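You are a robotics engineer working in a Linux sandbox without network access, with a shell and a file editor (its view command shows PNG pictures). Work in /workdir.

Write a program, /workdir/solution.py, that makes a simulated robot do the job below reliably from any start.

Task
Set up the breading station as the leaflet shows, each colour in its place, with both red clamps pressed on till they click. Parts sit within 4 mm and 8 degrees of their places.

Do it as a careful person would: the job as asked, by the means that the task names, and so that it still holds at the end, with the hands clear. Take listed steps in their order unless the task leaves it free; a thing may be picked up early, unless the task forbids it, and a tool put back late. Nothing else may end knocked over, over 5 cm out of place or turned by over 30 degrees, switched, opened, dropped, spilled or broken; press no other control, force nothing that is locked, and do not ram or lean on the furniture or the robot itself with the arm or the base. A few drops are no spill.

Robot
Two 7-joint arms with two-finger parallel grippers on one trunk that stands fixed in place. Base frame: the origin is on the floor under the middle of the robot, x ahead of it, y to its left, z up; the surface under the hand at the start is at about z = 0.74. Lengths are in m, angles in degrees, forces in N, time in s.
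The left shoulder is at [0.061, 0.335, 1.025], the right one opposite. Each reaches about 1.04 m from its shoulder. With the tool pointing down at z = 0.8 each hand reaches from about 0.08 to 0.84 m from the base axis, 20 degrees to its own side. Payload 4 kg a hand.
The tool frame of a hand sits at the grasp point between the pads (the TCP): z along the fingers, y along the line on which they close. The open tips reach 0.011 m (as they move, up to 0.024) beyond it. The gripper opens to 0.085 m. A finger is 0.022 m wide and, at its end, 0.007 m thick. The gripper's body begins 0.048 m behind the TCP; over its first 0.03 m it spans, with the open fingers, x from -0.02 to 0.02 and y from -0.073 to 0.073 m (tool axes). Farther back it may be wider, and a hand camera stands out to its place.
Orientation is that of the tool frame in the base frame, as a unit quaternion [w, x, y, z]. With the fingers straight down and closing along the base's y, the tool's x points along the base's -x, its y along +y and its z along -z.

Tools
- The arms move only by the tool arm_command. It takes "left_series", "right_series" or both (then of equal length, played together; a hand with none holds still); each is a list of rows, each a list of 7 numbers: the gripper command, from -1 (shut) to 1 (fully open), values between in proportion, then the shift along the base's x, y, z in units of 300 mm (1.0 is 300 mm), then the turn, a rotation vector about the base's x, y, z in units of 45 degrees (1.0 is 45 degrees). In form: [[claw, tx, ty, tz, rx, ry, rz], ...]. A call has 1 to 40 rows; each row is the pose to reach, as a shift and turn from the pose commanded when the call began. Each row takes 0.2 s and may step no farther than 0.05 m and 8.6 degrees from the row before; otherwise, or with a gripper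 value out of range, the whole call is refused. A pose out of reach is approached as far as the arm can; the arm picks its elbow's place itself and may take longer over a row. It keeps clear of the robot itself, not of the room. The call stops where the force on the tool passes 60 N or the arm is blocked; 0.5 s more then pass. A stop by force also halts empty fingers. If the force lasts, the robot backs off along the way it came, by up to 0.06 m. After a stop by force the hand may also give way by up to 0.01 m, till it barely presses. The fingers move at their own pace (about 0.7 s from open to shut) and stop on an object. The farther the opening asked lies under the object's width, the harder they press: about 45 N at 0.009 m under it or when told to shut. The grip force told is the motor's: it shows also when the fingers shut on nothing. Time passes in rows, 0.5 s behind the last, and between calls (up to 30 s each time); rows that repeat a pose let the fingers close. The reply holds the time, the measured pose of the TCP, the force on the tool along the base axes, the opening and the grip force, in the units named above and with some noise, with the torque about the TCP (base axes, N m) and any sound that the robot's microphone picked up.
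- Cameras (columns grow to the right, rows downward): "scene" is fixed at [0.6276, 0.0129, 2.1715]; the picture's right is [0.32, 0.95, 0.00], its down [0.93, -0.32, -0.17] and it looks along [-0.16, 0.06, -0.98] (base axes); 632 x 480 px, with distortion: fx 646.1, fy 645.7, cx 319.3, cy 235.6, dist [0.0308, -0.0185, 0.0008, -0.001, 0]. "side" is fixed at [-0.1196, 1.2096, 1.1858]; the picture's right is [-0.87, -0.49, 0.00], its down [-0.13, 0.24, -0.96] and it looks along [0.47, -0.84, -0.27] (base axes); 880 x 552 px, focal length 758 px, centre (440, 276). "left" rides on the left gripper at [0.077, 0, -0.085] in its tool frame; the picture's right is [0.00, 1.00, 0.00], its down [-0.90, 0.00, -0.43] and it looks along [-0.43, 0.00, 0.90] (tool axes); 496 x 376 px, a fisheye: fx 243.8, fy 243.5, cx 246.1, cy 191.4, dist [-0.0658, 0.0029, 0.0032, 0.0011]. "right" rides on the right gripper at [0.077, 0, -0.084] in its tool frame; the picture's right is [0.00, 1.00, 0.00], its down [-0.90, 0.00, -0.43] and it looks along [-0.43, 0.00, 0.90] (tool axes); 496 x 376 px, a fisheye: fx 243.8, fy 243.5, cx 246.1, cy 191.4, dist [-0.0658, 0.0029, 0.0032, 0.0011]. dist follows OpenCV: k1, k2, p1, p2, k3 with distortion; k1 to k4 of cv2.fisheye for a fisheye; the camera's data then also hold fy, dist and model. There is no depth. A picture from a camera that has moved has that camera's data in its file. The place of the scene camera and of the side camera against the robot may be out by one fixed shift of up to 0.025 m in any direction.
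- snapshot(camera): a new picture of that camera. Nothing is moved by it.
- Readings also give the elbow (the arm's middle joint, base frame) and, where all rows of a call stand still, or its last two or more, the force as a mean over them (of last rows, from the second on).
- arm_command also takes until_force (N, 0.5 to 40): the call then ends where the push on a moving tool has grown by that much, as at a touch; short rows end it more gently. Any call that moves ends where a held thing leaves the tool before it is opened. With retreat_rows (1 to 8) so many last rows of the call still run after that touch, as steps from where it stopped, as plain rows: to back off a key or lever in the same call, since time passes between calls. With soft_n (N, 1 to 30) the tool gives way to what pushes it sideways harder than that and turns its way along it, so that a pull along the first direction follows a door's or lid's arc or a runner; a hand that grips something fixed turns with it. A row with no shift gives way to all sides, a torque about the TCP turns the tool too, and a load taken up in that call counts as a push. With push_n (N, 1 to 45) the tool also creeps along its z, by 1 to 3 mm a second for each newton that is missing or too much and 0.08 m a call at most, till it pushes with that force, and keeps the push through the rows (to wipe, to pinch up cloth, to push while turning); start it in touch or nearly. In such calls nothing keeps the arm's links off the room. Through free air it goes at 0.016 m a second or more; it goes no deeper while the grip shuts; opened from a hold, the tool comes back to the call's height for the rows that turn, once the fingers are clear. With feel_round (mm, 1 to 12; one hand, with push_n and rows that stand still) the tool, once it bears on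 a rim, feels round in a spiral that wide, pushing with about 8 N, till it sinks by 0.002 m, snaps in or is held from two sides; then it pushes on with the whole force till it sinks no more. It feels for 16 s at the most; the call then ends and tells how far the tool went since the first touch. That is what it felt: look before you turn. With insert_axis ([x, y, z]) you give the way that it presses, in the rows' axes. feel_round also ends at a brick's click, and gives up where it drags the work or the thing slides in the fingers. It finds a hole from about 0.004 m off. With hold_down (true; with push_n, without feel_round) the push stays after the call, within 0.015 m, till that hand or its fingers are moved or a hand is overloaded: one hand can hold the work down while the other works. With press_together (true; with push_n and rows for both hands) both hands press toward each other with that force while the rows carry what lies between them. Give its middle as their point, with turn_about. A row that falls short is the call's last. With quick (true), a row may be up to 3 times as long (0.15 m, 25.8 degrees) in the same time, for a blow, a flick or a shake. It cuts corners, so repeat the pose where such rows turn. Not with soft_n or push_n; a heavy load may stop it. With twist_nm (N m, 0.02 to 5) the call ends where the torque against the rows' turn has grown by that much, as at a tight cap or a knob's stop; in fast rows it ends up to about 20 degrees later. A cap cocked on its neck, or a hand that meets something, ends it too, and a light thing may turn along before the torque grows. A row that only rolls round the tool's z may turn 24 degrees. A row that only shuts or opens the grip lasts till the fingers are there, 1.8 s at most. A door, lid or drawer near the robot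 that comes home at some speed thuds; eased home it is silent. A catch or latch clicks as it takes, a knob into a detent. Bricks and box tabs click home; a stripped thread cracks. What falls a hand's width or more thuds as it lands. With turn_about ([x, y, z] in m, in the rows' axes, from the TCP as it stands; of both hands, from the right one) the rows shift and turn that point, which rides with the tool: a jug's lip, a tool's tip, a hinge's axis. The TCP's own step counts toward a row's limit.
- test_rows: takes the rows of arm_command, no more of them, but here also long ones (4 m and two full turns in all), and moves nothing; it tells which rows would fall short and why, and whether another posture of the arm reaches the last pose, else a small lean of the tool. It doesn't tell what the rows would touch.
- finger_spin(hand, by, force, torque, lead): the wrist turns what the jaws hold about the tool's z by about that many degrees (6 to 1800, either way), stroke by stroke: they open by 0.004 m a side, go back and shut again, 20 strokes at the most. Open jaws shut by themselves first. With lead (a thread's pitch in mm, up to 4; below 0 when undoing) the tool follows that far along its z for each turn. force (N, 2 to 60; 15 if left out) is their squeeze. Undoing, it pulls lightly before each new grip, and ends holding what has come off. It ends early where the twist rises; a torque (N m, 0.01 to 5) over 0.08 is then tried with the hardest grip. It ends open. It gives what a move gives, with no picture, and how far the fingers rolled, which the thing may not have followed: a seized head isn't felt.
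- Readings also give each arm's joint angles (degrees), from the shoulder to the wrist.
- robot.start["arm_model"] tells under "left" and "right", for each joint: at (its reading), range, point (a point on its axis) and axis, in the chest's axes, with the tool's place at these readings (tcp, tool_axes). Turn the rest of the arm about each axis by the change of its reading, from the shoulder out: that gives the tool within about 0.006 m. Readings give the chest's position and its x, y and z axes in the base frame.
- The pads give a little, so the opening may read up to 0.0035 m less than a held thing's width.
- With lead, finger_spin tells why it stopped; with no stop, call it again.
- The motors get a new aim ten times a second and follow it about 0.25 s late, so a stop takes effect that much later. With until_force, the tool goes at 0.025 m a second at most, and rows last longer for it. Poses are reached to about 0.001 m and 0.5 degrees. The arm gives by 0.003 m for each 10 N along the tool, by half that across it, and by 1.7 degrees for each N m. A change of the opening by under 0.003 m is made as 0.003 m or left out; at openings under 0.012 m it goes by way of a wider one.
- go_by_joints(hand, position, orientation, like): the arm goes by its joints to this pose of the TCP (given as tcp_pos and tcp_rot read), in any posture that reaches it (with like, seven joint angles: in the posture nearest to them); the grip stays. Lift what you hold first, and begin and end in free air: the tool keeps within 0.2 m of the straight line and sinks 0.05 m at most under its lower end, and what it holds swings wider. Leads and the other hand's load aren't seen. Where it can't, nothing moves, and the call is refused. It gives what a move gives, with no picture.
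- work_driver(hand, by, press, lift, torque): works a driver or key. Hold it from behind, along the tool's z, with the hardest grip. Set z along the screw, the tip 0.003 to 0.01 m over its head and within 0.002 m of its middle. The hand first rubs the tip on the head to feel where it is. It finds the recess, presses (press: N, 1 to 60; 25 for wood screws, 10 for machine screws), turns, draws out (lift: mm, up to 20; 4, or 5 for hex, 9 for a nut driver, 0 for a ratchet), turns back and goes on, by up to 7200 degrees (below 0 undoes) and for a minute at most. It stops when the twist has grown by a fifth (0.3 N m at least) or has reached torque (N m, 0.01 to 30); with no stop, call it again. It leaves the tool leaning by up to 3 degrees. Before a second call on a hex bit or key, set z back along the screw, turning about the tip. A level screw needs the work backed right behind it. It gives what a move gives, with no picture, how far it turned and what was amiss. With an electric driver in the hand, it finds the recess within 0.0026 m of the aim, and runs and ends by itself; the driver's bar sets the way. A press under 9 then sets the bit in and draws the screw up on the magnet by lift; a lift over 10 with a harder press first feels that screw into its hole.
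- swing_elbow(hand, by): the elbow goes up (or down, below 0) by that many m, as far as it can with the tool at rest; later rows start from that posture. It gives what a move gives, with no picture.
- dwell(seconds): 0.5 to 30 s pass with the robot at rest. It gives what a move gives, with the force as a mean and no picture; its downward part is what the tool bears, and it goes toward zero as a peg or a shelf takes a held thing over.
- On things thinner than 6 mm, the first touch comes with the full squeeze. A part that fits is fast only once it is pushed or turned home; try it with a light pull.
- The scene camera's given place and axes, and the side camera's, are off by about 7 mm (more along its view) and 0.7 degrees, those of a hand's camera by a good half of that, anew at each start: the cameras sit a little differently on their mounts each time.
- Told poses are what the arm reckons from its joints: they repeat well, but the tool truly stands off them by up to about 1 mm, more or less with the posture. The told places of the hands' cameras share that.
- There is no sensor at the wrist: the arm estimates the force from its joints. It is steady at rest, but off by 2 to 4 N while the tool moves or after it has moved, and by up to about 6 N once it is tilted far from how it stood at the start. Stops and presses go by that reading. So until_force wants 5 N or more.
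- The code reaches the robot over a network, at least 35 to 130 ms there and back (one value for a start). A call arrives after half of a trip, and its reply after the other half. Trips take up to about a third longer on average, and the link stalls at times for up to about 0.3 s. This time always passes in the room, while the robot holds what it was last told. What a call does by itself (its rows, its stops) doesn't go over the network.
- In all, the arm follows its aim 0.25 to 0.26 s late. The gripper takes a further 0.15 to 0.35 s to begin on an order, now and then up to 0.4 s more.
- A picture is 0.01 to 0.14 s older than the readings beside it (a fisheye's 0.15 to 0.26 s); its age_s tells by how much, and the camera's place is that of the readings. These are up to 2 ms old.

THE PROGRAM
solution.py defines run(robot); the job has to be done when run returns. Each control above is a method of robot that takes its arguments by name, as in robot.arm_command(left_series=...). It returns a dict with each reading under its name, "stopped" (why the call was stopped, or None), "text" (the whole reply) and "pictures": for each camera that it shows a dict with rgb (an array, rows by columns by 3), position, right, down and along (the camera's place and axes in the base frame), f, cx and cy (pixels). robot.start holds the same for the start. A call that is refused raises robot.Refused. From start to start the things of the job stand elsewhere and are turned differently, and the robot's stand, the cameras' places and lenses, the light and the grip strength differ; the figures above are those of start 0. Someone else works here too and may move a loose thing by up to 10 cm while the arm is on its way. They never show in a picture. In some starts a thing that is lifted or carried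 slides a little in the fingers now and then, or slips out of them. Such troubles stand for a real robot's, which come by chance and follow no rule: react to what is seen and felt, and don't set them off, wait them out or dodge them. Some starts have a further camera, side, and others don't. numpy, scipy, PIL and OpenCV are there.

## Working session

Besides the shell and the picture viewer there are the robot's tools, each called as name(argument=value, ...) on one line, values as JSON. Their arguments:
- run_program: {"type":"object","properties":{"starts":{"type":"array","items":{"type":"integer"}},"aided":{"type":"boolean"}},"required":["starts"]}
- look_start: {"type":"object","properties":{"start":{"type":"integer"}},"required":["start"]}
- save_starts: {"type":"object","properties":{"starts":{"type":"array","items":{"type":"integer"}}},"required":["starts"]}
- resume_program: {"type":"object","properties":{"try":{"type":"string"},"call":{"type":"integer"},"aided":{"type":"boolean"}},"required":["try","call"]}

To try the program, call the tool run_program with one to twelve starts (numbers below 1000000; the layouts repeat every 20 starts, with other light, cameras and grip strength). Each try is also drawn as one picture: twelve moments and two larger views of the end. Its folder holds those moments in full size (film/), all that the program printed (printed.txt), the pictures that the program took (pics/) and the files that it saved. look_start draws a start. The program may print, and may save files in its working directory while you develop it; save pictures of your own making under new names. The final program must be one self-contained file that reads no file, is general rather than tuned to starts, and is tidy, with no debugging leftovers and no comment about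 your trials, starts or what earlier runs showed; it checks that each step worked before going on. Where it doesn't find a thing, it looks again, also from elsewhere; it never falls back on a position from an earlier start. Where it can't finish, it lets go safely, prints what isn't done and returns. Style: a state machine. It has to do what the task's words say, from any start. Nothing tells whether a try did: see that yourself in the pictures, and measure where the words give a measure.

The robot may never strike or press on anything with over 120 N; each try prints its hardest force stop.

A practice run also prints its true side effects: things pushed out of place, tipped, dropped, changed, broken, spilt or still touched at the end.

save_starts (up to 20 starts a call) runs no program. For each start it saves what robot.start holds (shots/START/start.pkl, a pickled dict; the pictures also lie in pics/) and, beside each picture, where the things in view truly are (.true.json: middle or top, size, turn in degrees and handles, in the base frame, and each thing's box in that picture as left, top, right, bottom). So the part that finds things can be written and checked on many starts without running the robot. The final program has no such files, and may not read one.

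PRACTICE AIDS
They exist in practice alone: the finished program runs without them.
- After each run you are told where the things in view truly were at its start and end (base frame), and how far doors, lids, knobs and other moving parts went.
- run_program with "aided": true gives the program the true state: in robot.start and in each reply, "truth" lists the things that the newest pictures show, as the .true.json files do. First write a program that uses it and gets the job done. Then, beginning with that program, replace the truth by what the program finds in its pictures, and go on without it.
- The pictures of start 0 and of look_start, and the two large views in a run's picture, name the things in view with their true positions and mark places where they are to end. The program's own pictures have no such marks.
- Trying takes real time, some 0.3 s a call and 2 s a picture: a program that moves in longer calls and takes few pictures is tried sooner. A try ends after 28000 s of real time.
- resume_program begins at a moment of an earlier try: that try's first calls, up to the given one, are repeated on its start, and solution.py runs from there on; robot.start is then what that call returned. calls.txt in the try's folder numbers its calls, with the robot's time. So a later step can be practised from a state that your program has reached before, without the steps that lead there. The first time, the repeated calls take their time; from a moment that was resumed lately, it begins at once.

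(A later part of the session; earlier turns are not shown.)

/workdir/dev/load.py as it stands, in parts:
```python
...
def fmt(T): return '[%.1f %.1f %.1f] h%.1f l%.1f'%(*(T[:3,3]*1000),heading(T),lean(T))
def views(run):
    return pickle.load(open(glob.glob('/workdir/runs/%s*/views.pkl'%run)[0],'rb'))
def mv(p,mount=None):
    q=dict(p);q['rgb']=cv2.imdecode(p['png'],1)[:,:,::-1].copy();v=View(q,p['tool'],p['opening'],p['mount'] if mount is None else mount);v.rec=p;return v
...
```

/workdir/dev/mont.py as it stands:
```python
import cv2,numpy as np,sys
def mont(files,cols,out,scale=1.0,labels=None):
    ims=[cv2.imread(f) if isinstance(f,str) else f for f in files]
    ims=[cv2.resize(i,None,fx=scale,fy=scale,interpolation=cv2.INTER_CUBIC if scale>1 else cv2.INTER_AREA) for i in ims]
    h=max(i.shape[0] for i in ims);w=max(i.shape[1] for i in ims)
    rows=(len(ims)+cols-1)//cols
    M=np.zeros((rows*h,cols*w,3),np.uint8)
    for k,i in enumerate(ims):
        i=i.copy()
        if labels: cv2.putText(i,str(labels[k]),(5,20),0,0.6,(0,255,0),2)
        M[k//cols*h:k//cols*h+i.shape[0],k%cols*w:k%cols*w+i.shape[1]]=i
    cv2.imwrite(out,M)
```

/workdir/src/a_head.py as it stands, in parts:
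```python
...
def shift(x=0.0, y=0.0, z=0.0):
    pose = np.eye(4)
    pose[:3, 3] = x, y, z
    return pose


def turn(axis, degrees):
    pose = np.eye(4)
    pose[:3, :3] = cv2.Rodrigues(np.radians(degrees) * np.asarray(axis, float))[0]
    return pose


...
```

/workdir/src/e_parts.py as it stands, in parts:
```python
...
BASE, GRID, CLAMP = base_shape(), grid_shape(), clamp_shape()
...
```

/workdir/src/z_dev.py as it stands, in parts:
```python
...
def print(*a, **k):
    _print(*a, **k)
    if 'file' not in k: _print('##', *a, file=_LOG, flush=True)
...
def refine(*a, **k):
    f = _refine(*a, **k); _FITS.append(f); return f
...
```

```bash
cd /workdir/runs; cat 007_start201/log.txt | cut -c1-220; echo ======; grep -n "" 007_start200/log.txt | sed -n '60,200p' | cut -c1-230
```

```text
== survey  real 0
   1 t4 r 14 rows  -> [0.2994, -0.6204, 1.0499] F[-1.3, -0.5, 0.6] w85.1 j[-1, 15, 63, 96, -14, 77, -74]  
== find_base  real 3
   2 t6 l 8 rows  -> [0.4884, 0.0442, 0.9916] F[0.9, 1.0, 0.4] w85.1 j[18, 38, -18, 66, -2, 85, 121]  
   3 view 0
   find base False [463.3 48.2 736.5] h-87.4 l0.0 sup 0.49 n 451 col 0.95 merit 0.49
   4 t10 l 16 rows  -> [0.5057, 0.0379, 0.9919] F[1.4, -0.1, -1.1] w85.1 j[31, 24, 3, 88, -12, 56, 41]  
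   5 view 1
   find base False [460.7 48.1 737.9] h-87.6 l0.0 sup 0.48 n 461 col 0.98 merit 0.48
   6 t14 l 11 rows  -> [0.5132, -0.0731, 0.9919] F[2.5, 0.1, 0.2] w85.1 j[57, 34, 21, 72, -5, 62, -27]  
   7 view 2
   find base False [459.9 46.7 737.4] h-87.6 l0.0 sup 0.55 n 409 col 0.97 merit 0.55
   8 t20 l 18 rows  -> [0.4997, 0.184, 0.9918] F[1.5, 0.2, 0.4] w85.1 j[58, 34, 51, 83, -11, 77, -98]  
   9 view 3
   find base False [459.9 46.2 737.6] h-87.5 l0.0 sup 0.45 n 458 col 0.84 merit 0.45
   10 t26 l 25 rows  -> [0.4557, -0.0474, 0.9919] F[3.3, 0.7, 0.3] w85.1 j[40, 26, 2, 84, -12, 58, 42]  
   11 t29 l 13 rows  -> [0.4351, -0.1531, 0.9921] F[0.3, 1.1, 0.6] w85.1 j[39, 50, -17, 44, -3, 91, 100]  
   12 view 4
   find base False [463.2 45.3 737.5] h-87.9 l0.0 sup 0.46 n 302 col 0.96 merit 0.46
   13 t36 l 24 rows  -> [0.5129, 0.2992, 0.9915] F[3.4, -0.9, 0.8] w85.1 j[22, 13, 23, 105, -9, 49, 9]  
   14 view 5
   find base False [458.2 61.0 739.6] h-87.5 l0.0 sup 0.44 n 443 col 0.96 merit 0.44
## The base was not found.
== finish  real 44
   15 t41 l 18 rows  -> [0.3001, 0.6193, 1.0503] F[1.3, -0.4, -0.1] w85.1 j[-12, 12, 47, 96, -8, 76, 18]  
   16 t43 r 7 rows  -> [0.3004, -0.6194, 1.0501] F[-3.1, -0.2, -1.3] w85.1 j[-4, 14, 59, 96, -12, 77, -60]  
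## Not done: white pan, blue pan, yellow pan, grid for the white pan, grid for the blue pan, grid for the yellow pan, left clamp, right clamp, white sign, blue sign, yellow sign, blue shaker, black shaker, purple shaker,
======
60:   47 t94 r 19 rows  -> [0.4098, -0.3022, 0.9368] F[0.5, 1.4, -2.6] w85.3 j[-4, 18, -24, 110, 21, 60, -124]  
61:   48 view 21
62:   49 t98 r 14 rows  -> [0.4151, -0.198, 0.9375] F[-0.9, -0.2, -1.7] w85.3 j[-7, 16, -43, 116, 28, 48, -71]  
63:   50 view 22
64:   51 t101 r 14 rows  -> [0.5533, -0.1922, 0.9376] F[0.5, 0.4, -0.5] w85.3 j[-26, 43, -64, 91, 37, 60, 12]  
65:   52 view 23
66:   53 t104 r 10 rows  -> [0.5484, -0.2908, 0.9372] F[1.0, -0.3, -0.8] w85.3 j[-38, 56, -78, 83, 43, 79, 67]  
67:   54 view 24
68:   found grid for the white pan [298.5 -166.3 744.6] h4.1 l0.6 sup 0.99 n 833 col 0.99 merit 0.99
69:   found grid for the blue pan [583.8 -178.7 743.1] h-0.1 l0.2 sup 0.98 n 884 col 0.91 merit 0.98
70:   found grid for the yellow pan [469.8 -178.6 743.1] h-0.1 l0.2 sup 0.96 n 1118 col 0.81 merit 0.96
71:   found left clamp [378.8 -190.5 742.6] h37.7 l0.6 sup 1.00 n 130 col 0.99 merit 1.00
72:   found right clamp [326.9 -292.6 742.8] h89.7 l0.9 sup 1.00 n 142 col 0.99 merit 1.00
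73:   found white sign [554.6 -292.9 743.8] h90.1 l0.0 sup 0.90 n 232 col 0.73 merit 0.90
74:   found blue sign [609.4 -292.9 743.7] h90.1 l0.3 sup 0.91 n 144 col 0.76 merit 0.91
75:   found yellow sign [499.5 -292.4 744.1] h89.8 l0.2 sup 0.90 n 216 col 0.64 merit 0.86
76:   found green spoon [435.1 -318.9 743.7] h-90.9 l0.6 sup 0.83 n 248 col 0.88 merit 0.83
77:   found orange spoon [434.5 -265.5 743.3] h-90.6 l3.3 sup 0.82 n 225 col 0.98 merit 0.82
78:   identify missing: [] trays ['[453.9 452.9 740.1] h0.1 l0.0', '[469.5 -229.8 739.8] h-0.1 l0.1']
79:== choose  real 152
80:   plan yellow pan [569.8 493.7 743.5] h0.1 l0.4 left cost 0.26 grasp [49.6 -0.0 49.5] h90 l5 goal [124.0 -37.0 20.0] h0.0 l0.0
81:== approach yellow pan real 153
82:   55 t116 r 20 rows  -> [0.2995, -0.62, 1.0507] F[-0.3, 0.3, -1.2] w85.3 j[-103, 27, -78, 93, 27, 82, 38]  
83:   56 t122 l 24 rows  -> [0.5046, 0.5238, 0.9335] F[-0.9, 2.3, -0.8] w20.1 j[-5, 34, 32, 85, -20, 70, 82]  
84:   57 t124 l 9 rows  -> [0.5658, 0.4938, 0.8979] F[-1.8, 1.6, 0.0] w20.1 j[-7, 42, 20, 75, -12, 70, 117]  
85:   58 view 25
86:      fit kept [570.1 493.5 743.8] h0.2 l0.5 sup 1.00 n 101 col 0.87 merit 1.00 sh [ 0.2 -0.1 -0.2] tn [-0.5 -0.1  0.1] tries 1
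87:   track yellow pan True newest 1.00 n 101
88:   59 t126 l 7 rows  -> [0.6252, 0.4952, 0.8628] F[-2.4, 1.2, -0.6] w20.1 j[-8, 51, 18, 63, -13, 73, 114]  
89:   60 view 26
90:      fit kept [570.1 493.5 743.8] h0.2 l0.4 sup 0.95 n 212 col 0.77 merit 0.95 sh [ 0.  -0.1 -0.2] tn [-0.4 -0.1  0. ] tries 1
91:   track yellow pan True newest 0.91 n 111
92:== grasp yellow pan real 181
93:   61 t128 l 3 rows  -> [0.6231, 0.4942, 0.8285] F[-1.9, 1.1, -0.7] w20.1 j[-7, 53, 19, 65, -14, 69, 115]  
94:   62 t130 l 10 rows {'until_force': 8} -> [0.6195, 0.4935, 0.7938] F[-1.6, 1.7, 1.9] w20.1 j[-7, 55, 18, 68, -15, 64, 115]  
95:   63 view 27
96:      fit kept [570.0 493.6 743.7] h0.3 l0.2 sup 0.91 n 317 col 0.67 merit 0.89 sh [-0.   0.  -0.3] tn [-0.1  0.1  0. ] tries 1
97:   track yellow pan True newest 0.85 n 105
98:   64 t132 l 3 rows {'until_force': 8} -> [0.6197, 0.4949, 0.7928] F[-0.8, -0.9, -0.5] w20.1 j[-8, 55, 18, 68, -15, 64, 115]  
99:   65 t133 l 2 rows  -> [0.6198, 0.495, 0.7929] F[-1.1, -0.3, -0.3] w2.8 j[-8, 55, 18, 68, -14, 64, 115]  
100:   66 t135 l 8 rows  -> [0.6203, 0.4949, 0.823] F[-1.9, 0.6, -3.8] w2.8 j[-8, 53, 18, 66, -14, 67, 115]  
101:   67 view 28
102:      fit kept [571.2 494.1 772.3] h0.5 l1.8 sup 0.63 n 82 col 0.55 merit 0.56 sh [0.1 0.3 0.3] tn [ 1.4 -1.2 -0.1] tries 8
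103:== carry yellow pan real 194
104:   68 t142 l 29 rows  -> [0.4083, -0.07, 0.8589] F[-0.6, -0.6, -2.5] w2.8 j[48, 44, -5, 77, 7, 65, 127]  
105:   69 view 29
106:      fit kept [408.0 -20.4 809.8] h-91.6 l0.8 sup 0.85 n 81 col 0.47 merit 0.70 sh [-0.2 -0.9 -0.1] tn [-0.7  0.7  0.2] tries 2
107:   base True [449.2 102.7 739.4] h-91.4 l0.1 sup 0.91 n 296 col 0.81 merit 0.91
108:   70 t143 l 5 rows  -> [0.4093, -0.0701, 0.8245] F[-1.7, -0.6, -1.7] w2.8 j[48, 46, -5, 80, 8, 59, 126]  
109:   71 view 30
110:      fit kept [409.5 -20.6 775.1] h-91.6 l0.2 sup 0.87 n 82 col 0.48 merit 0.72 sh [0.2 0.2 0. ] tn [-0. -0. -0.] tries 2
111:   base True [448.9 102.4 739.5] h-91.4 l0.1 sup 0.88 n 279 col 0.88 merit 0.88
112:== insert yellow pan real 210
113:   72 t144 l 2 rows  -> [0.4091, -0.0697, 0.8215] F[-0.7, 0.0, -0.3] w2.8 j[48, 46, -5, 80, 8, 58, 125]  
114:   73 t147 l 8 rows {'until_force': 8} -> [0.4085, -0.0705, 0.8095] F[-1.5, 1.4, -0.1] w2.8 j[48, 47, -5, 81, 8, 57, 125]  
115:   74 view 31
116:      fit kept [408.1 -21.0 760.3] h-91.0 l0.3 sup 0.93 n 71 col 0.50 merit 0.79 sh [-0.1 -0.1 -0. ] tn [-0.3  0.3 -0.2] tries 1
117:== release yellow pan real 218
118:   75 t148 l 2 rows  -> [0.4085, -0.0705, 0.8095] F[-1.7, 1.3, 0.7] w20.8 j[48, 47, -5, 81, 8, 57, 125]  
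119:   76 t149 l 3 rows  -> [0.4095, -0.0721, 0.8295] F[-1.6, 1.2, -1.9] w20.8 j[48, 46, -5, 79, 8, 60, 125]  
120:   77 t151 l 4 rows  -> [0.4089, -0.0774, 0.8786] F[-2.0, 1.8, -1.2] w20.8 j[49, 43, -4, 75, 7, 67, 126]  
121:== inspect yellow pan real 224
122:   78 view 32
123:   79 t152 l 6 rows  -> [0.4097, -0.018, 0.9148] F[-2.3, 1.1, 0.0] w20.8 j[44, 35, -5, 83, 7, 67, 130]  
124:   80 view 33
125:   base True [449.3 102.6 739.6] h-91.3 l0.2 sup 0.85 n 704 col 0.77 merit 0.85
126:      fit kept [408.5 -21.3 760.1] h-91.0 l0.3 sup 0.95 n 190 col 0.73 merit 0.95 sh [-1.  -0.6  0.7] tn [-0.4  0.1  0.2] tries 1
127:   off yellow pan 1.3 mm 0.5 deg
128:== choose yellow pan real 227
129:   plan white pan [455.5 493.8 743.4] h0.1 l0.1 left cost 0.33 grasp [49.6 -2.9 49.2] h90 l11 goal [-124.0 -37.0 20.0] h180.0 l0.0
130:== approach white pan real 227
131:   81 t158 l 21 rows  -> [0.4522, 0.4792, 0.8965] F[0.6, 0.3, 0.2] w20.8 j[6, 28, 26, 104, -1, 52, 110]  
132:   82 view 34
133:      fit kept [456.8 494.0 743.9] h0.1 l0.1 sup 0.80 n 107 col 0.90 merit 0.80 sh [ 1.3  0.2 -0.1] tn [0.  0.1 0. ] tries 8
134:   track white pan True newest 0.80 n 107
135:   83 t160 l 7 rows  -> [0.5125, 0.479, 0.8617] F[-2.9, 1.6, -0.7] w20.8 j[4, 37, 25, 94, -5, 54, 110]  
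136:   84 view 35
137:      fit kept [456.7 493.9 744.2] h0.0 l0.3 sup 0.80 n 220 col 0.92 merit 0.80 sh [-0.3 -0.2  0.2] tn [ 0.1 -0.3 -0.1] tries 8
138:   track white pan True newest 0.86 n 113
139:== grasp white pan real 238
140:   85 t161 l 3 rows  -> [0.5084, 0.4846, 0.8278] F[-1.0, -0.1, 0.8] w20.8 j[3, 40, 24, 97, -6, 48, 110]  
141:   86 t164 l 9 rows {'until_force': 8} -> [0.5065, 0.4902, 0.7932] F[-1.1, 0.3, 0.8] w20.8 j[1, 43, 22, 99, -6, 42, 111]  
142:   87 view 36
143:      fit kept [456.7 493.9 744.2] h0.0 l0.3 sup 0.56 n 324 col 0.83 merit 0.56 sh [-0.   0.   0.2] tn [ 0.1 -0.3  0. ] tries 8
144:   track white pan False newest 0.04 n 105
145:   88 t165 l 2 rows  -> [0.5066, 0.4902, 0.7935] F[-1.0, 0.3, 0.9] w20.8 j[1, 43, 22, 99, -6, 42, 111]  
146:   89 t166 l 3 rows  -> [0.5089, 0.4873, 0.8139] F[-1.8, 0.9, -2.1] w20.8 j[2, 41, 23, 98, -6, 45, 110]  
147:   90 t168 l 4 rows  -> [0.512, 0.4784, 0.8624] F[-0.7, 0.7, -1.1] w20.8 j[5, 37, 25, 95, -5, 52, 110]  
148:## white pan: not between the fingers
149:== search white pan real 248
150:   91 t170 l 11 rows  -> [0.3879, 0.439, 0.9372] F[-0.3, 1.0, -1.1] w20.8 j[-12, 16, 21, 112, -19, 59, 125]  
151:   92 view 37
152:   93 t174 l 14 rows  -> [0.3914, 0.5435, 0.9374] F[-1.0, 1.1, -1.2] w20.8 j[-9, 15, 38, 115, -26, 48, 70]  
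153:   94 view 38
154:   95 t177 l 14 rows  -> [0.5295, 0.5486, 0.9372] F[-1.8, 0.9, 0.2] w20.8 j[16, 38, 60, 93, -32, 58, -14]  
155:   96 view 39
156:   97 t180 l 10 rows  -> [0.5242, 0.4487, 0.9383] F[-1.3, 2.1, -1.1] w20.8 j[33, 48, 76, 89, -36, 76, -69]  
157:   98 view 40
158:   found white pan [508.5 501.7 743.4] h-0.4 l0.6 sup 0.88 n 400 col 0.88 merit 0.88
159:   found purple shaker [456.3 378.0 744.1] h-4.0 l0.3 sup 0.86 n 267 col 0.90 merit 0.86
160:   identify missing: [] trays ['[469.5 -229.8 739.8] h-0.1 l0.1', '[456.6 453.8 739.9] h0.3 l0.2']
161:== choose white pan real 269
162:   plan white pan [508.5 501.7 743.4] h-0.4 l0.6 left cost 0.23 grasp [-49.6 2.9 49.2] h-90 l11 goal [-124.0 -37.0 20.0] h0.0 l0.0
163:== approach white pan real 270
164:   99 t186 l 9 rows  -> [0.3946, 0.5177, 0.8868] F[-0.1, 1.0, -1.0] w20.8 j[3, 33, 59, 112, -43, 64, -12]  
165:   100 view 41
166:      fit kept [508.1 501.9 743.7] h-0.4 l0.6 sup 0.97 n 128 col 0.89 merit 0.97 sh [-0.4  0.1 -0.3] tn [0.3 0.5 0. ] tries 1
167:   track white pan True newest 0.97 n 128
168:   101 t188 l 7 rows  -> [0.453, 0.5169, 0.8618] F[-2.9, 0.7, 0.8] w20.8 j[2, 40, 55, 105, -47, 65, -15]  
169:   102 view 42
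170:      fit kept [509.0 501.3 743.4] h-0.5 l0.1 sup 0.90 n 241 col 0.91 merit 0.90 sh [ 0.7 -0.5 -0.6] tn [ 0.1 -0.  -0. ] tries 1
171:   track white pan True newest 0.88 n 113
172:== grasp white pan real 280
173:   103 t189 l 3 rows  -> [0.457, 0.5101, 0.8271] F[-1.4, 0.7, 0.7] w20.8 j[1, 43, 52, 107, -52, 60, -12]  
174:   104 t192 l 10 rows {'until_force': 8} -> [0.4592, 0.505, 0.7928] F[-2.3, 0.0, 1.0] w20.8 j[0, 46, 49, 109, -57, 56, -9]  
175:   105 view 43
176:      fit kept [509.2 501.2 743.5] h-0.3 l0.3 sup 0.83 n 346 col 0.89 merit 0.83 sh [ 0.1 -0.1 -0.5] tn [ 0.2 -0.2  0.1] tries 8
177:   track white pan True newest 0.84 n 105
178:   106 t193 l 3 rows {'until_force': 8} -> [0.4598, 0.5044, 0.7921] F[-1.6, 0.1, 1.2] w20.8 j[0, 47, 49, 109, -57, 56, -9]  
179:   107 t195 l 2 rows  -> [0.4598, 0.5042, 0.7922] F[-1.5, -0.3, 0.8] w2.8 j[0, 46, 49, 109, -57, 56, -9]  
180:   108 t197 l 8 rows  -> [0.4593, 0.5038, 0.8225] F[-2.5, 1.1, -2.6] w2.8 j[2, 44, 52, 108, -53, 60, -11]  
181:   109 view 44
182:      fit kept [508.4 499.9 773.3] h-0.6 l0.7 sup 0.88 n 80 col 0.90 merit 0.88 sh [-0.1  0.2 -0. ] tn [ 0.5 -0.4 -0.3] tries 1
183:== carry white pan real 293
184:   110 t202 l 20 rows  -> [0.4186, 0.2774, 0.8585] F[-2.1, 0.3, -1.3] w2.8 j[29, 31, 36, 111, -27, 57, 25]  
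185:   111 view 45
186:      fit FREED (kept 0.31) [415.1 229.7 806.7] h-92.0 l3.0 sup 0.89 n 82 col 0.91 merit 0.89 sh [1.4 0.1 0.3] tn [ 3.3 -0.9  0.2] tries 5
187:   base True [449.0 102.7 739.6] h-91.4 l0.2 sup 0.98 n 206 col 0.48 merit 0.82
188:   112 t204 l 5 rows  -> [0.4182, 0.2778, 0.8248] F[-1.5, 1.1, -1.6] w2.8 j[24, 34, 33, 113, -32, 52, 30]  
189:   113 view 46
190:      fit kept [415.9 227.8 775.2] h-91.1 l0.5 sup 0.92 n 80 col 0.89 merit 0.92 sh [-0.   0.1 -0.1] tn [-0.1 -0.1  0. ] tries 1
191:   base True [448.8 102.3 739.7] h-91.5 l0.2 sup 0.98 n 173 col 0.51 merit 0.84
192:== insert white pan real 304
193:   114 t205 l 2 rows  -> [0.4171, 0.2772, 0.8219] F[-2.1, 0.9, -0.8] w2.8 j[23, 35, 32, 114, -33, 51, 32]  
194:   115 t207 l 8 rows {'until_force': 8} -> [0.4175, 0.2778, 0.8138] F[-2.1, 1.9, 2.5] w3.1 j[22, 36, 31, 114, -34, 51, 33] STOPPED stopped in row 7 (left hand): the force on the tool changed by as much as w 
195:   116 view 47
196:      fit kept [414.3 225.1 767.9] h-91.6 l3.6 sup 0.85 n 80 col 0.86 merit 0.85 sh [ 0.2  0.1 -0.2] tn [-2.6 -0.4  0.1] tries 8
197:   117 t208 l 5 rows  -> [0.4174, 0.2779, 0.8281] F[-1.2, 0.0, -2.9] w2.8 j[23, 34, 32, 113, -32, 53, 31]  
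198:## white pan: it did not go in
199:== carry white pan real 312
200:   118 t210 l 8 rows  -> [0.4178, 0.277, 0.8588] F[-2.5, 0.7, -0.7] w2.8 j[27, 30, 34, 112, -26, 55, 24]  
```

View /workdir/runs/007_start201/film.png

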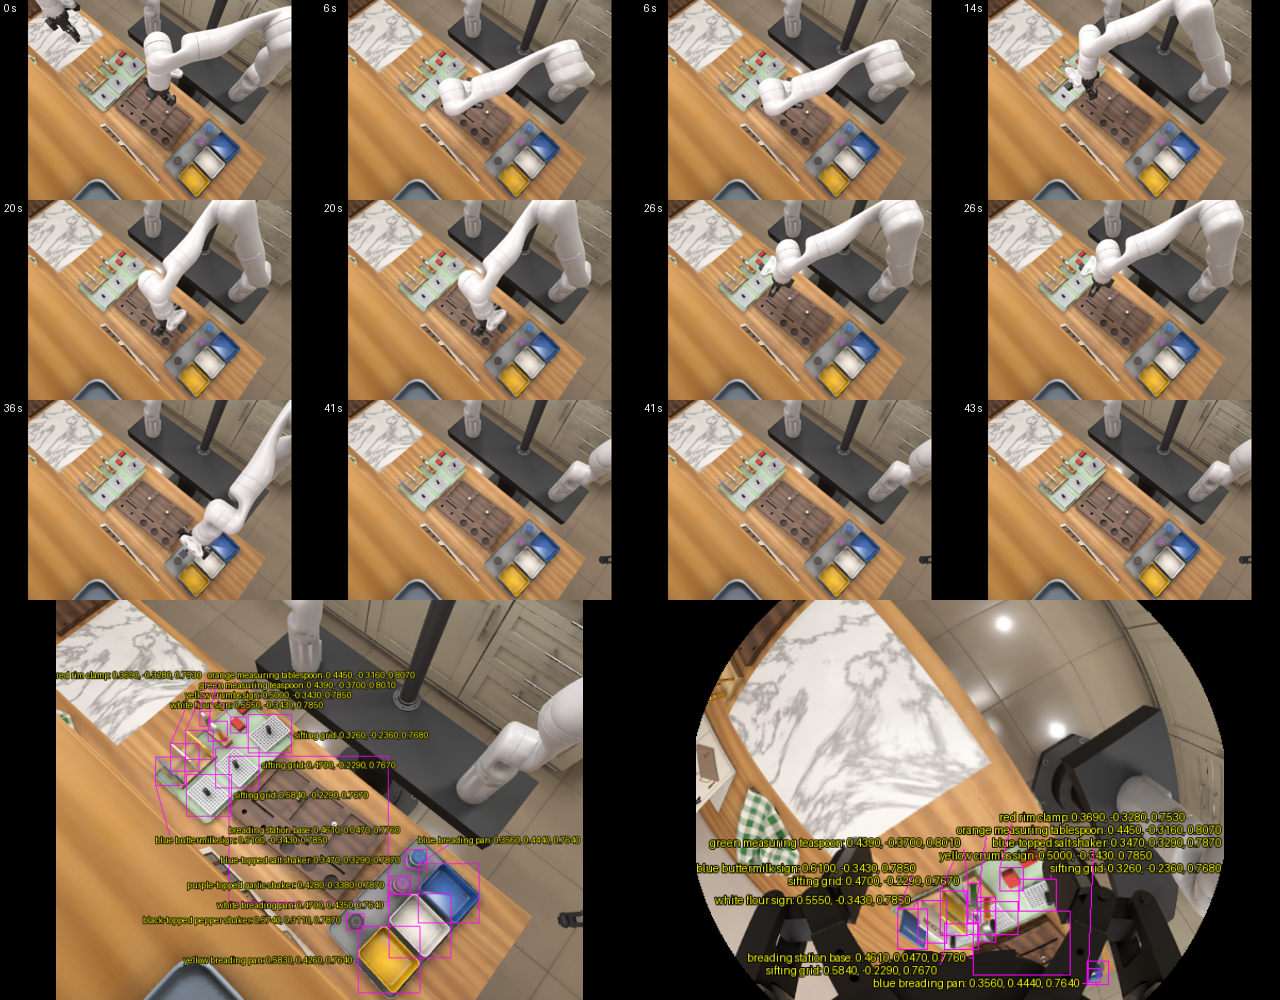

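```bash
cd /workdir; cat dev/load.py; cat dev/t6.py; cat dev/t14.py
```

```text
import glob,pickle,sys,time
for f in sorted(glob.glob('/workdir/src/[a-y]_*.py')): exec(compile(open(f).read(),f,'exec'))
from mont import mont
def mk(pic,mount):
    T=np.eye(4);T[:3,:3]=pic['R'];T[:3,3]=pic['p'];return View(pic,T,pic['width'],mount)
def show(view,items,sc=2,covers=(),crop=None,gam=1):
    im=cv2.resize(np.clip(255*(view.image[:,:,::-1]/255)**gam,0,255).astype(np.uint8),None,fx=sc,fy=sc,interpolation=cv2.INTER_CUBIC);U=[]
    for shape,pose in items:
        e=find_edges(shape,pose,view,2.5,covers)
        if e is None: continue
        uv=(view.project(carry(pose,e.at))+.5)*sc-.5;U.append(uv)
        for q,h,o in zip(uv,e.hit,e.offset): cv2.circle(im,(int(round(q[0])),int(round(q[1]))),1 if sc>1.5 else 0,(0,255,0) if h and abs(o)<1 else (255,0,255),-1)
    if crop and U:
        c=(np.concatenate(U).min(0)+np.concatenate(U).max(0))/2;im=cv2.getRectSubPix(im,(crop,crop),tuple(map(float,c)))
    return im
def fmt(T): return '[%.1f %.1f %.1f] h%.1f l%.1f'%(*(T[:3,3]*1000),heading(T),lean(T))
def views(run):
    return pickle.load(open(glob.glob('/workdir/runs/%s*/views.pkl'%run)[0],'rb'))
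def mv(p,mount=None):
    q=dict(p);q['rgb']=cv2.imdecode(p['png'],1)[:,:,::-1].copy();v=View(q,p['tool'],p['opening'],p['mount'] if mount is None else mount);v.rec=p;return v
PARTS={p.name:p for p in station_parts()}
def covers_of(p,skip):
    return (moved(p['base'],BASE.solids) if p['base'] is not None else [])+p['racks']+[s for n,T in p['poses'].items() if T is not None and n!=skip for s in moved(T,PARTS[n].shape.solids)]
def crop(v,point,size=130,sc=4,gam=.8):
    c=v.project(np.array([point]))[0];A=np.array([[sc,0,size*sc/2-c[0]*sc],[0,sc,size*sc/2-c[1]*sc]])
    im=cv2.warpAffine(cv2.imdecode(v.rec['png'],1),A,(size*sc,size*sc),flags=cv2.INTER_CUBIC)
    return np.clip(255*(im/255)**gam,0,255).astype(np.uint8),A
def overlay(v,shape,pose,size=130,sc=4,covers=(),dots=True,gam=.8):
    im,A=crop(v,carry(pose,shape.middle),size,sc,gam)
    e=find_edges(shape,pose,v,2.5,covers) if dots else None
    if e is not None:
        for q,h,o in zip(v.project(carry(pose,e.at))@A[:,:2].T+A[:,2],e.hit,e.offset): cv2.circle(im,(int(round(q[0])),int(round(q[1]))),1,(0,255,0) if h and abs(o)<1 else (255,0,255),-1)
    return im
from load import *
V=views(sys.argv[1]);ims=[];lab=[]
if len(sys.argv)==2:
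    for i,p in enumerate(V): print(i,p['state'],p['part'],p['hand'],p['call'])
for a in sys.argv[2:]:
    p=V[int(a)];v=mv(p);sh=PARTS[p['part']].shape
    pose=p['tool']@p['hold'] if p['hold'] is not None else p['poses'][p['part']]
    ims.append(overlay(v,sh,pose,170,3,covers_of(p,p['part'])));lab.append(a+' '+p['state'])
if ims: mont(ims,3,'../view/a.png',labels=lab)
from load import *
for run in ('006_start102','006_start105','006_start114','006_start101'):
    V=views(run);b=Bench();m=np.eye(4);t=time.time()
    print(b.find_base(mv(V[0],m),(.5,.05)),fmt(b.base),b.calibrate([mv(V[i],m) for i in range(1,9)]),fmt(b.base),(m[:3,3]*1000).round(1),'%.1fs'%(time.time()-t))
b.identify([mv(V[i]) for i in range(9,13)],(.48,.4),.28);b.identify([mv(V[i]) for i in range(21,25)],(.48,-.3),.28)
for p in b.parts: print(p.name,fmt(p.pose),round(p.merit,2))
print([fmt(t) for t in b.trays])
class R: start=pickle.load(open('../shots/1/start.pkl','rb'))
H=[Hand(R,'left'),Hand(R,'right')];h=None
while True:
    w=[p for p in b.parts if not p.placed]
    if not w: break
    t=time.time();p,pl=b.next_plan([p for p in w if p.step==w[0].step],H,h);h=pl.hand
    print(p.name,fmt(p.pose),h.name,'%.2f'%pl.cost,fmt(pl.grasp.pose@DOWN),pl.grasp.width,'%.1fs'%(time.time()-t));p.pose=b.base@pl.goal;p.placed=True
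```

```bash
cd /workdir/runs; for d in 007_*; do echo $d; grep -E "find base|calibrate" $d/log.txt | cut -c1-170; done
```

```text
007_start200
   find base True [450.5 97.7 737.6] h-91.3 l0.0 sup 0.96 n 417 col 0.91 merit 0.96
   calibrate True [449.2 102.6 739.8] h-91.4 l0.1 sup 0.93 n 3331 col 0.95 merit 0.93 [ 4.31  0.29 -2.65] [-4.5  1.5 -0.3]
   calibrate True [449.1 103.6 739.2] h-91.4 l0.1 sup 0.93 n 3093 col 0.94 merit 0.93 [-2.81 -1.07  5.52] [-1.   2.  -9.6]
007_start201
   find base False [463.3 48.2 736.5] h-87.4 l0.0 sup 0.49 n 451 col 0.95 merit 0.49
   find base False [460.7 48.1 737.9] h-87.6 l0.0 sup 0.48 n 461 col 0.98 merit 0.48
   find base False [459.9 46.7 737.4] h-87.6 l0.0 sup 0.55 n 409 col 0.97 merit 0.55
   find base False [459.9 46.2 737.6] h-87.5 l0.0 sup 0.45 n 458 col 0.84 merit 0.45
   find base False [463.2 45.3 737.5] h-87.9 l0.0 sup 0.46 n 302 col 0.96 merit 0.46
   find base False [458.2 61.0 739.6] h-87.5 l0.0 sup 0.44 n 443 col 0.96 merit 0.44
007_start202
   find base True [487.9 -1.9 738.4] h-91.3 l0.0 sup 0.97 n 484 col 0.91 merit 0.97
   calibrate True [488.4 0.7 740.4] h-91.7 l0.1 sup 0.95 n 3356 col 0.89 merit 0.95 [ 2.62  1.9  -1.9 ] [-0.8 -2.4  6.3]
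   calibrate True [487.8 0.9 739.1] h-91.7 l0.1 sup 0.94 n 3090 col 0.94 merit 0.94 [4.12 3.55 3.36] [-10.4 -16.   -1.6]
007_start203
   find base True [527.0 102.4 733.8] h-91.3 l0.0 sup 0.92 n 433 col 0.96 merit 0.92
   calibrate True [529.9 105.8 739.5] h-91.2 l0.1 sup 0.95 n 3255 col 0.94 merit 0.95 [ 0.77  3.99 -7.08] [-2.   2.1 -2.7]
   calibrate True [529.3 105.9 739.3] h-91.1 l0.1 sup 0.93 n 3055 col 0.96 merit 0.93 [ 1.32 -2.49 -0.46] [-4.3 -0.9  5.5]
007_start204
   find base True [430.4 -4.2 738.3] h-89.9 l0.0 sup 0.97 n 486 col 0.90 merit 0.97
   calibrate True [434.2 0.3 739.5] h-90.0 l0.0 sup 0.95 n 3316 col 0.89 merit 0.95 [ 0.78  4.77 -0.44] [-2.2  4.1  2.2]
   calibrate True [435.0 0.9 739.0] h-89.9 l0.1 sup 0.91 n 3108 col 0.97 merit 0.91 [ 1.88  1.84 -4.29] [-0.9  6.8  3.5]
007_start205
   find base True [486.8 -2.0 739.3] h91.1 l0.0 sup 0.88 n 482 col 0.95 merit 0.88
   calibrate True [482.0 2.6 739.7] h91.3 l0.1 sup 0.91 n 3437 col 0.91 merit 0.91 [ 4.21 -2.63 -1.44] [-0.8  5.4 -1.5]
   calibrate True [481.9 2.1 739.1] h91.3 l0.2 sup 0.95 n 3476 col 0.93 merit 0.95 [ 3.5   0.96 -3.02] [ 3.2 -1.5 -2.3]
007_start206
   find base True [458.1 -56.4 738.9] h-90.1 l0.0 sup 0.96 n 490 col 0.86 merit 0.96
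   calibrate True [461.7 -53.1 740.3] h-90.3 l0.0 sup 0.93 n 3333 col 0.82 merit 0.93 [ 0.72  3.57 -1.19] [-5.6  0.7  3.1]
   calibrate True [462.6 -53.6 739.7] h-90.4 l0.0 sup 0.89 n 3188 col 0.94 merit 0.89 [ 1.85 -0.56  0.01] [ 4.  -3.4 -2. ]
007_start207
   find base True [547.8 52.3 741.4] h-88.4 l0.0 sup 0.93 n 439 col 0.97 merit 0.93
   calibrate True [548.0 51.0 739.6] h-88.1 l0.1 sup 0.90 n 3422 col 0.90 merit 0.90 [-2.19  1.27  0.53] [ 5.2  1.7 -5.8]
   calibrate True [548.1 51.3 739.3] h-88.1 l0.1 sup 0.92 n 3107 col 0.96 merit 0.92 [ 1.77 -0.15  5.02] [ 8.2  3.8 -1.8]
007_start213
   find base True [442.8 146.1 741.7] h-87.1 l0.0 sup 0.94 n 395 col 0.95 merit 0.94
   calibrate True [439.2 148.0 739.7] h-86.7 l0.1 sup 0.92 n 3418 col 0.92 merit 0.92 [ 1.68 -0.99  2.66] [ 2.7  4.7 -7.4]
   calibrate True [439.3 148.1 739.1] h-86.6 l0.2 sup 0.95 n 3085 col 0.90 merit 0.95 [ 0.9  -1.35  8.17] [ 3.2 -0.2  2.6]
007_start214
   find base True [589.9 -49.3 742.5] h-90.4 l0.0 sup 0.87 n 419 col 0.97 merit 0.87
   calibrate True [590.9 -51.9 739.5] h-90.4 l0.0 sup 0.92 n 3349 col 0.83 merit 0.92 [-2.51 -0.82  5.33] [-2.2 -3.1  1.9]
   calibrate True [590.8 -51.8 739.3] h-90.5 l0.0 sup 0.94 n 3061 col 0.94 merit 0.94 [-2.39  1.27  0.88] [ 3.9 -3.3  9.4]
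007_start218
   find base True [547.6 107.9 744.7] h-90.9 l0.0 sup 0.93 n 420 col 0.97 merit 0.93
   calibrate True [544.2 109.9 739.7] h-90.4 l0.1 sup 0.96 n 3460 col 0.92 merit 0.96 [ 3.92 -2.6   4.94] [-0.3 -3.3 -7.5]
   calibrate True [544.1 111.0 740.2] h-90.3 l0.1 sup 0.94 n 2910 col 0.94 merit 0.94 [-1.61 -0.79 -4.81] [-2.6  7.1  1.2]
007_start219
   find base True [421.9 -59.7 733.0] h-88.0 l0.0 sup 0.72 n 488 col 0.93 merit 0.72
   calibrate True [424.6 -56.7 739.9] h-88.6 l0.0 sup 0.95 n 3221 col 0.90 merit 0.95 [  4.35   3.96 -10.16] [ -5.4 -12.5   7.8]
   calibrate True [423.7 -56.5 739.8] h-88.5 l0.0 sup 0.93 n 3235 col 0.94 merit 0.93 [ 1.59 -1.48  3.99] [ 2.2 -3.7 -6.4]
```

```bash
cd /workdir/dev; cat > t15.py <<'E'
from load import *
V=views('007_start201');m=np.eye(4);vs=[mv(p,m) for p in V]
g=shift(.461,.047,.74)@turn(Z,-87.3)
for v in vs:
    f=refine(BASE,g,[v],(20,20,8,1,1,5),(8,6,4,3,2));print(fmt(f.pose),f.support)
f=refine(BASE,g,vs,(10,10,2,.1,.1,3),(12,9,6,4,3,2,1.5,1.5,1.5),mount=True);print(fmt(f.pose),f.support,m[:3,3]*1000,Rotation.from_matrix(m[:3,:3]).as_rotvec(degrees=True))
E
python t15.py; cd ../runs;  grep -n "" 007_start200/log.txt | sed -n '200,330p' | grep -v " view " | cut -c1-200
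```

```text
[464.9 49.1 728.8] h-87.5 l0.2 0.9715049651504322
[460.4 51.1 728.6] h-87.5 l0.4 0.9111566333553355
[459.0 48.7 729.3] h-87.5 l0.3 0.9085232468907098
[460.0 44.0 729.5] h-87.5 l0.1 0.7413711598886643
[465.7 48.0 728.4] h-87.4 l0.4 0.9244782245580135
[456.0 47.9 726.9] h-87.5 l0.2 0.8883134321146127
[461.4 47.3 737.8] h-87.1 l0.0 0.9026632302649914 [-1.65982666 -2.4202412  -9.56607567] [-0.07510367  0.34302793 -0.31984311]
200:   118 t210 l 8 rows  -> [0.4178, 0.277, 0.8588] F[-2.5, 0.7, -0.7] w2.8 j[27, 30, 34, 112, -26, 55, 24]  
202:      fit FREED (kept 0.53) [415.2 228.9 807.8] h-91.9 l2.4 sup 0.91 n 80 col 0.90 merit 0.91 sh [-0.  -0.3 -0.1] tn [ 2.6  0.  -0. ] tries 2
203:   base True [449.0 102.7 739.7] h-91.4 l0.2 sup 0.98 n 213 col 0.52 merit 0.85
204:   120 t212 l 5 rows  -> [0.4171, 0.2777, 0.8249] F[-1.2, 0.4, -1.6] w2.8 j[23, 34, 32, 114, -32, 51, 31]  
206:      fit kept [415.0 227.6 775.7] h-91.5 l0.3 sup 0.87 n 80 col 0.89 merit 0.87 sh [0.1 0.  0. ] tn [ 0.2 -0.  -0. ] tries 2
207:   base True [448.9 102.3 739.7] h-91.4 l0.2 sup 0.98 n 186 col 0.52 merit 0.85
208:== insert white pan real 320
209:   122 t213 l 2 rows  -> [0.4166, 0.2772, 0.8214] F[-0.7, 0.6, -1.1] w2.8 j[23, 34, 32, 114, -33, 50, 31]  
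210:   123 t215 l 8 rows {'until_force': 8} -> [0.4179, 0.278, 0.8138] F[-1.2, 1.2, 2.4] w3.1 j[21, 36, 30, 114, -34, 50, 33] STOPPED stopped in row 7 (left hand): the force on the tool changed by as 
211:   124 t232 l 3 rows {'push_n': 8, 'feel_round': 3, 'insert_axis': [0, 0, -1]} -> [0.42, 0.2791, 0.813] F[-4.5, 0.4, 1.9] w2.8 j[21, 35, 29, 114, -32, 48, 31]  the left tool went since the first t
213:      fit kept [416.8 229.2 763.7] h-92.3 l0.7 sup 0.82 n 81 col 0.88 merit 0.82 sh [-0.3  0.2 -0.1] tn [ 0.  -1.3 -0. ] tries 8
214:   126 t234 l 5 rows  -> [0.4218, 0.2785, 0.8276] F[-1.2, 0.5, -2.2] w2.8 j[22, 33, 30, 114, -30, 50, 30]  
215:## white pan: it did not go in
216:== carry white pan real 359
217:   127 t236 l 8 rows  -> [0.4172, 0.2772, 0.8585] F[-1.7, 1.1, -0.9] w2.8 j[23, 29, 31, 113, -28, 53, 26]  
219:      fit kept [414.7 226.8 809.8] h-91.5 l0.3 sup 0.90 n 81 col 0.88 merit 0.90 sh [-0.2 -0.1 -0.2] tn [-0.1 -0.5  0.1] tries 1
220:   base True [448.8 102.7 739.7] h-91.4 l0.2 sup 0.99 n 244 col 0.55 merit 0.88
221:   129 t238 l 5 rows  -> [0.4169, 0.2782, 0.8243] F[-1.7, 0.1, -0.9] w2.8 j[21, 33, 29, 116, -33, 48, 31]  
223:      fit kept [414.9 227.8 775.8] h-91.5 l0.1 sup 0.92 n 81 col 0.88 merit 0.92 sh [ 0.2 -0.1 -0.1] tn [ 0.1 -0.1 -0.1] tries 1
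224:   base True [449.1 102.4 739.6] h-91.4 l0.2 sup 0.98 n 196 col 0.58 merit 0.89
225:== insert white pan real 367
226:   131 t239 l 2 rows  -> [0.4172, 0.277, 0.8213] F[-1.8, 0.7, -0.7] w2.8 j[22, 33, 29, 116, -33, 47, 31]  
227:   132 t241 l 8 rows {'until_force': 8} -> [0.417, 0.2778, 0.813] F[-1.5, 2.3, -0.2] w3.1 j[20, 34, 28, 116, -34, 47, 33] STOPPED stopped in row 7 (left hand): the force on the tool changed by as 
228:   133 t258 l 3 rows {'push_n': 8, 'feel_round': 4, 'insert_axis': [0, 0, -1]} -> [0.4191, 0.2811, 0.812] F[-0.2, -2.3, 6.5] w2.8 j[19, 33, 26, 117, -32, 44, 32]  the left tool went since the firs
230:      fit kept [416.5 230.1 764.4] h-92.0 l1.1 sup 0.91 n 80 col 0.86 merit 0.91 sh [-0.2  0.2 -0.1] tn [-1.3 -1.8 -0.3] tries 1
231:   135 t260 l 5 rows  -> [0.4183, 0.2815, 0.8257] F[-2.5, 0.3, -3.5] w2.8 j[20, 31, 27, 117, -31, 45, 30]  
232:## white pan: it did not go in
233:== carry white pan real 417
234:   136 t262 l 8 rows  -> [0.4162, 0.277, 0.8584] F[-0.7, 1.3, -0.7] w2.8 j[22, 27, 28, 116, -27, 49, 25]  
236:      fit kept [414.6 227.2 809.5] h-91.5 l0.5 sup 0.91 n 80 col 0.87 merit 0.91 sh [-0.  -0.2 -0. ] tn [ 0.8 -0.   0.1] tries 1
237:   base True [449.1 102.5 739.6] h-91.4 l0.2 sup 0.98 n 252 col 0.57 merit 0.89
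238:   138 t264 l 5 rows  -> [0.417, 0.2778, 0.8242] F[-0.3, 0.1, -0.1] w2.8 j[21, 31, 27, 118, -31, 44, 29]  
240:      fit kept [415.3 227.4 775.7] h-91.5 l0.3 sup 0.91 n 80 col 0.87 merit 0.91 sh [-0.   0.5 -0.2] tn [-0.2  0.1  0. ] tries 1
241:   base True [449.0 102.0 739.6] h-91.5 l0.2 sup 0.99 n 191 col 0.62 merit 0.93
242:== insert white pan real 426
243:   140 t265 l 2 rows  -> [0.4173, 0.2772, 0.8206] F[-1.5, 0.0, -0.3] w2.8 j[20, 31, 26, 118, -32, 43, 30]  
244:   141 t267 l 8 rows {'until_force': 8} -> [0.4171, 0.2779, 0.8122] F[-1.3, 0.6, -0.1] w2.8 j[20, 33, 26, 118, -32, 43, 31] STOPPED stopped in row 7 (left hand): the force on the tool changed by a
245:   142 t284 l 3 rows {'push_n': 8, 'feel_round': 4, 'insert_axis': [0, 0, -1]} -> [0.4196, 0.2788, 0.8113] F[-1.1, -0.6, 1.7] w3.1 j[18, 33, 23, 116, -30, 43, 31]  the left tool went since the fir
247:      fit kept [415.1 228.3 763.7] h-93.9 l1.0 sup 0.84 n 80 col 0.86 merit 0.84 sh [-0.1 -0.5 -0.1] tn [-0.5 -0.1 -0.4] tries 2
248:   144 t285 l 5 rows  -> [0.4179, 0.2799, 0.8254] F[-2.5, -1.6, -4.3] w2.8 j[18, 31, 24, 116, -28, 45, 30]  
249:## white pan: it did not go in
250:== carry white pan real 474
251:   145 t288 l 8 rows  -> [0.4166, 0.276, 0.8579] F[-2.4, 1.0, -1.1] w2.8 j[21, 26, 26, 116, -25, 48, 23]  
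253:      fit kept [414.9 225.8 809.6] h-91.5 l0.6 sup 0.89 n 80 col 0.88 merit 0.89 sh [-0.3  0.3 -0.1] tn [0.1 0.4 0.4] tries 1
254:   base True [449.0 102.4 739.6] h-91.5 l0.2 sup 0.99 n 249 col 0.55 merit 0.87
255:   147 t289 l 5 rows  -> [0.4173, 0.2786, 0.824] F[-0.8, -0.9, -1.0] w2.8 j[18, 31, 23, 117, -29, 43, 27]  
257:      fit kept [415.5 228.1 775.9] h-91.5 l0.3 sup 0.90 n 80 col 0.88 merit 0.90 sh [ 0.1  0.1 -0. ] tn [ 0.2 -0.2 -0.1] tries 1
258:   base True [448.9 102.2 739.7] h-91.5 l0.2 sup 0.99 n 185 col 0.58 merit 0.90
259:== insert white pan real 483
260:   149 t290 l 2 rows  -> [0.4165, 0.2774, 0.8204] F[-0.6, 0.7, 0.6] w2.8 j[18, 31, 23, 118, -29, 43, 27]  
261:   150 t292 l 8 rows {'until_force': 8} -> [0.4177, 0.2779, 0.811] F[-0.4, 2.0, 4.3] w3.1 j[18, 33, 23, 117, -31, 42, 29]  
263:      fit kept [415.6 226.4 764.7] h-91.5 l1.9 sup 0.87 n 80 col 0.86 merit 0.87 sh [ 0.2 -0.1 -0.2] tn [-1.5 -0.3  0.1] tries 2
264:   152 t294 l 5 rows  -> [0.4176, 0.2769, 0.8249] F[-0.5, 0.0, -2.2] w2.8 j[19, 31, 24, 117, -29, 44, 27]  
265:## white pan: it did not go in
266:== carry white pan real 493
267:   153 t296 l 8 rows  -> [0.4165, 0.2777, 0.8573] F[-1.1, 0.3, -1.0] w2.8 j[22, 26, 26, 116, -24, 48, 22]  
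269:      fit kept [414.5 228.2 808.5] h-91.7 l1.0 sup 0.90 n 80 col 0.88 merit 0.90 sh [-0.1  0.   0.1] tn [ 1.5 -0.2  0.1] tries 1
270:   base True [449.2 102.3 739.7] h-91.4 l0.2 sup 0.99 n 232 col 0.59 merit 0.90
271:   155 t298 l 5 rows  -> [0.4169, 0.2772, 0.8239] F[-1.5, 0.8, -0.6] w2.8 j[20, 30, 25, 118, -29, 42, 27]  
273:      fit kept [415.7 227.5 775.6] h-91.1 l0.6 sup 0.91 n 80 col 0.88 merit 0.91 sh [-0.  -0.3 -0. ] tn [-0.   0.1 -0.2] tries 1
274:   base True [449.3 102.3 739.7] h-91.4 l0.2 sup 0.98 n 188 col 0.61 merit 0.91
275:== insert white pan real 503
276:   157 t299 l 2 rows  -> [0.4173, 0.2771, 0.8203] F[-1.3, 0.7, -0.5] w2.8 j[19, 31, 24, 118, -30, 42, 28]  
277:   158 t301 l 8 rows {'until_force': 8} -> [0.4169, 0.2781, 0.8112] F[-2.4, -1.0, 2.1] w2.8 j[18, 32, 24, 118, -30, 42, 28] STOPPED stopped in row 7 (left hand): the force on the tool changed by a
279:      fit kept [414.5 227.9 763.2] h-91.8 l0.6 sup 0.88 n 80 col 0.88 merit 0.88 sh [ 0.1  0.3 -0.1] tn [ 0.  -0.3  0.1] tries 2
280:   160 t303 l 5 rows  -> [0.4167, 0.2781, 0.8275] F[-0.3, 0.7, -3.3] w2.8 j[19, 30, 25, 117, -28, 44, 27]  
281:## white pan: it did not go in
282:== carry white pan real 514
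283:   161 t305 l 8 rows  -> [0.4171, 0.2773, 0.8579] F[-0.1, 0.6, 0.4] w2.8 j[20, 26, 26, 116, -25, 48, 23]  
285:      fit kept [415.5 227.0 809.9] h-91.4 l0.3 sup 0.90 n 80 col 0.88 merit 0.90 sh [ 0.  0. -0.] tn [0.3 0.1 0. ] tries 1
286:   base True [449.1 102.4 739.7] h-91.4 l0.2 sup 0.99 n 254 col 0.57 merit 0.89
287:   163 t307 l 5 rows  -> [0.4164, 0.2778, 0.8234] F[-1.2, 0.2, -1.3] w2.8 j[18, 30, 23, 118, -29, 42, 27]  
289:      fit kept [415.1 227.4 775.6] h-91.5 l0.4 sup 0.91 n 80 col 0.88 merit 0.91 sh [ 0.   0.  -0.1] tn [-0.  -0.2  0. ] tries 1
290:   base True [449.0 101.9 739.7] h-91.5 l0.2 sup 0.99 n 201 col 0.61 merit 0.92
291:== insert white pan real 522
292:   165 t308 l 2 rows  -> [0.4169, 0.2773, 0.8201] F[-0.9, -0.1, -0.8] w2.8 j[18, 31, 22, 118, -30, 42, 28]  
293:   166 t310 l 8 rows {'until_force': 8} -> [0.418, 0.2771, 0.8113] F[-0.7, 0.7, -1.1] w2.8 j[18, 32, 24, 118, -31, 42, 29] STOPPED stopped in row 7 (left hand): the force on the tool changed by as
294:   167 t317 l 3 rows {'push_n': 8, 'feel_round': 4, 'insert_axis': [0, 0, -1]} -> [0.416, 0.2811, 0.8105] F[-0.5, -0.4, -1.7] w2.8 j[16, 32, 22, 118, -32, 41, 31] STOPPED stopped in row 3 (left ha
296:      fit kept [413.4 229.3 764.8] h-91.9 l2.2 sup 0.89 n 81 col 0.86 merit 0.89 sh [-0.3 -0.2 -0.2] tn [-0.9 -0.4  0.2] tries 1
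297:   169 t319 l 5 rows  -> [0.416, 0.2825, 0.8276] F[-0.8, 1.9, -4.2] w2.8 j[17, 30, 23, 118, -30, 44, 29]  
298:## white pan: it did not go in
299:== carry white pan real 549
300:   170 t321 l 9 rows  -> [0.4174, 0.2761, 0.8572] F[-1.3, 0.3, -0.7] w2.8 j[21, 26, 25, 116, -24, 46, 22]  
302:      fit kept [415.9 226.6 808.9] h-91.5 l0.9 sup 0.91 n 81 col 0.87 merit 0.91 sh [-0.1 -0.2  0.1] tn [ 0.6  0.1 -0.3] tries 1
303:   base True [449.4 102.4 739.7] h-91.5 l0.2 sup 0.99 n 253 col 0.58 merit 0.90
304:   172 t323 l 5 rows  -> [0.4166, 0.2775, 0.8232] F[-1.8, 0.0, 1.2] w2.8 j[18, 30, 22, 118, -28, 42, 26]  
306:      fit kept [415.3 227.3 775.3] h-90.9 l0.4 sup 0.83 n 81 col 0.88 merit 0.83 sh [0.4 0.2 0.1] tn [ 0.1 -0.1 -0. ] tries 8
307:   base True [449.3 102.1 739.7] h-91.5 l0.2 sup 0.98 n 196 col 0.62 merit 0.92
308:== insert white pan real 557
309:   174 t324 l 2 rows  -> [0.4165, 0.2775, 0.8206] F[-1.9, 1.3, -0.5] w2.8 j[17, 30, 22, 119, -29, 41, 27]  
310:   175 t326 l 8 rows {'until_force': 8} -> [0.4183, 0.2773, 0.8109] F[-0.9, 1.6, 6.2] w2.8 j[18, 32, 22, 118, -31, 40, 28]  
312:      fit kept [416.4 227.3 763.0] h-91.5 l0.6 sup 0.91 n 81 col 0.88 merit 0.91 sh [ 0.  -0.1  0. ] tn [ 0.  -0.4  0.1] tries 1
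313:== release white pan real 563
314:   177 t328 l 2 rows  -> [0.418, 0.2774, 0.8109] F[-0.9, 1.1, -0.6] w20.8 j[18, 32, 23, 118, -31, 40, 28]  
315:   178 t329 l 3 rows  -> [0.4189, 0.2796, 0.8278] F[-2.1, 1.2, -2.7] w20.8 j[18, 30, 24, 118, -29, 42, 27]  
316:   179 t331 l 4 rows  -> [0.4219, 0.2863, 0.8768] F[-2.7, 0.9, -2.7] w20.8 j[20, 24, 26, 114, -24, 51, 22]  
317:== inspect white pan real 568
319:   181 t332 l 6 rows  -> [0.4232, 0.3459, 0.8989] F[-1.9, 0.0, -0.8] w20.8 j[12, 23, 28, 112, -21, 56, 29]  
321:   base True [449.2 102.8 739.6] h-91.4 l0.2 sup 0.98 n 615 col 0.53 merit 0.85
322:      fit kept [416.1 226.6 759.2] h-90.8 l0.1 sup 0.92 n 209 col 0.92 merit 0.92 sh [ 1.  -1.1 -0.4] tn [-0.1  0.2  0.6] tries 1
323:   off white pan 1.5 mm 0.6 deg
324:== choose white pan real 571
325:   plan blue pan [342.4 493.3 743.7] h-0.0 l0.9 left cost 0.97 grasp [-0.0 62.1 49.5] h0 l5 goal [0.0 -37.0 20.0] h0.0 l0.0
326:== approach blue pan real 571
327:   183 t338 l 24 rows  -> [0.3504, 0.4845, 0.898] F[-1.9, 0.4, -0.4] w20.8 j[21, 31, 74, 120, -37, 60, -86]  
328:   184 t340 l 5 rows  -> [0.3399, 0.5027, 0.8981] F[0.3, -2.0, 0.4] w20.8 j[17, 34, 78, 120, -41, 64, -98]  
330:      fit kept [341.5 493.6 744.0] h-0.1 l0.1 sup 0.84 n 110 col 0.90 merit 0.84 sh [-0.6  0.2  0. ] tn [-0.1  0.  -0. ] tries 8
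```

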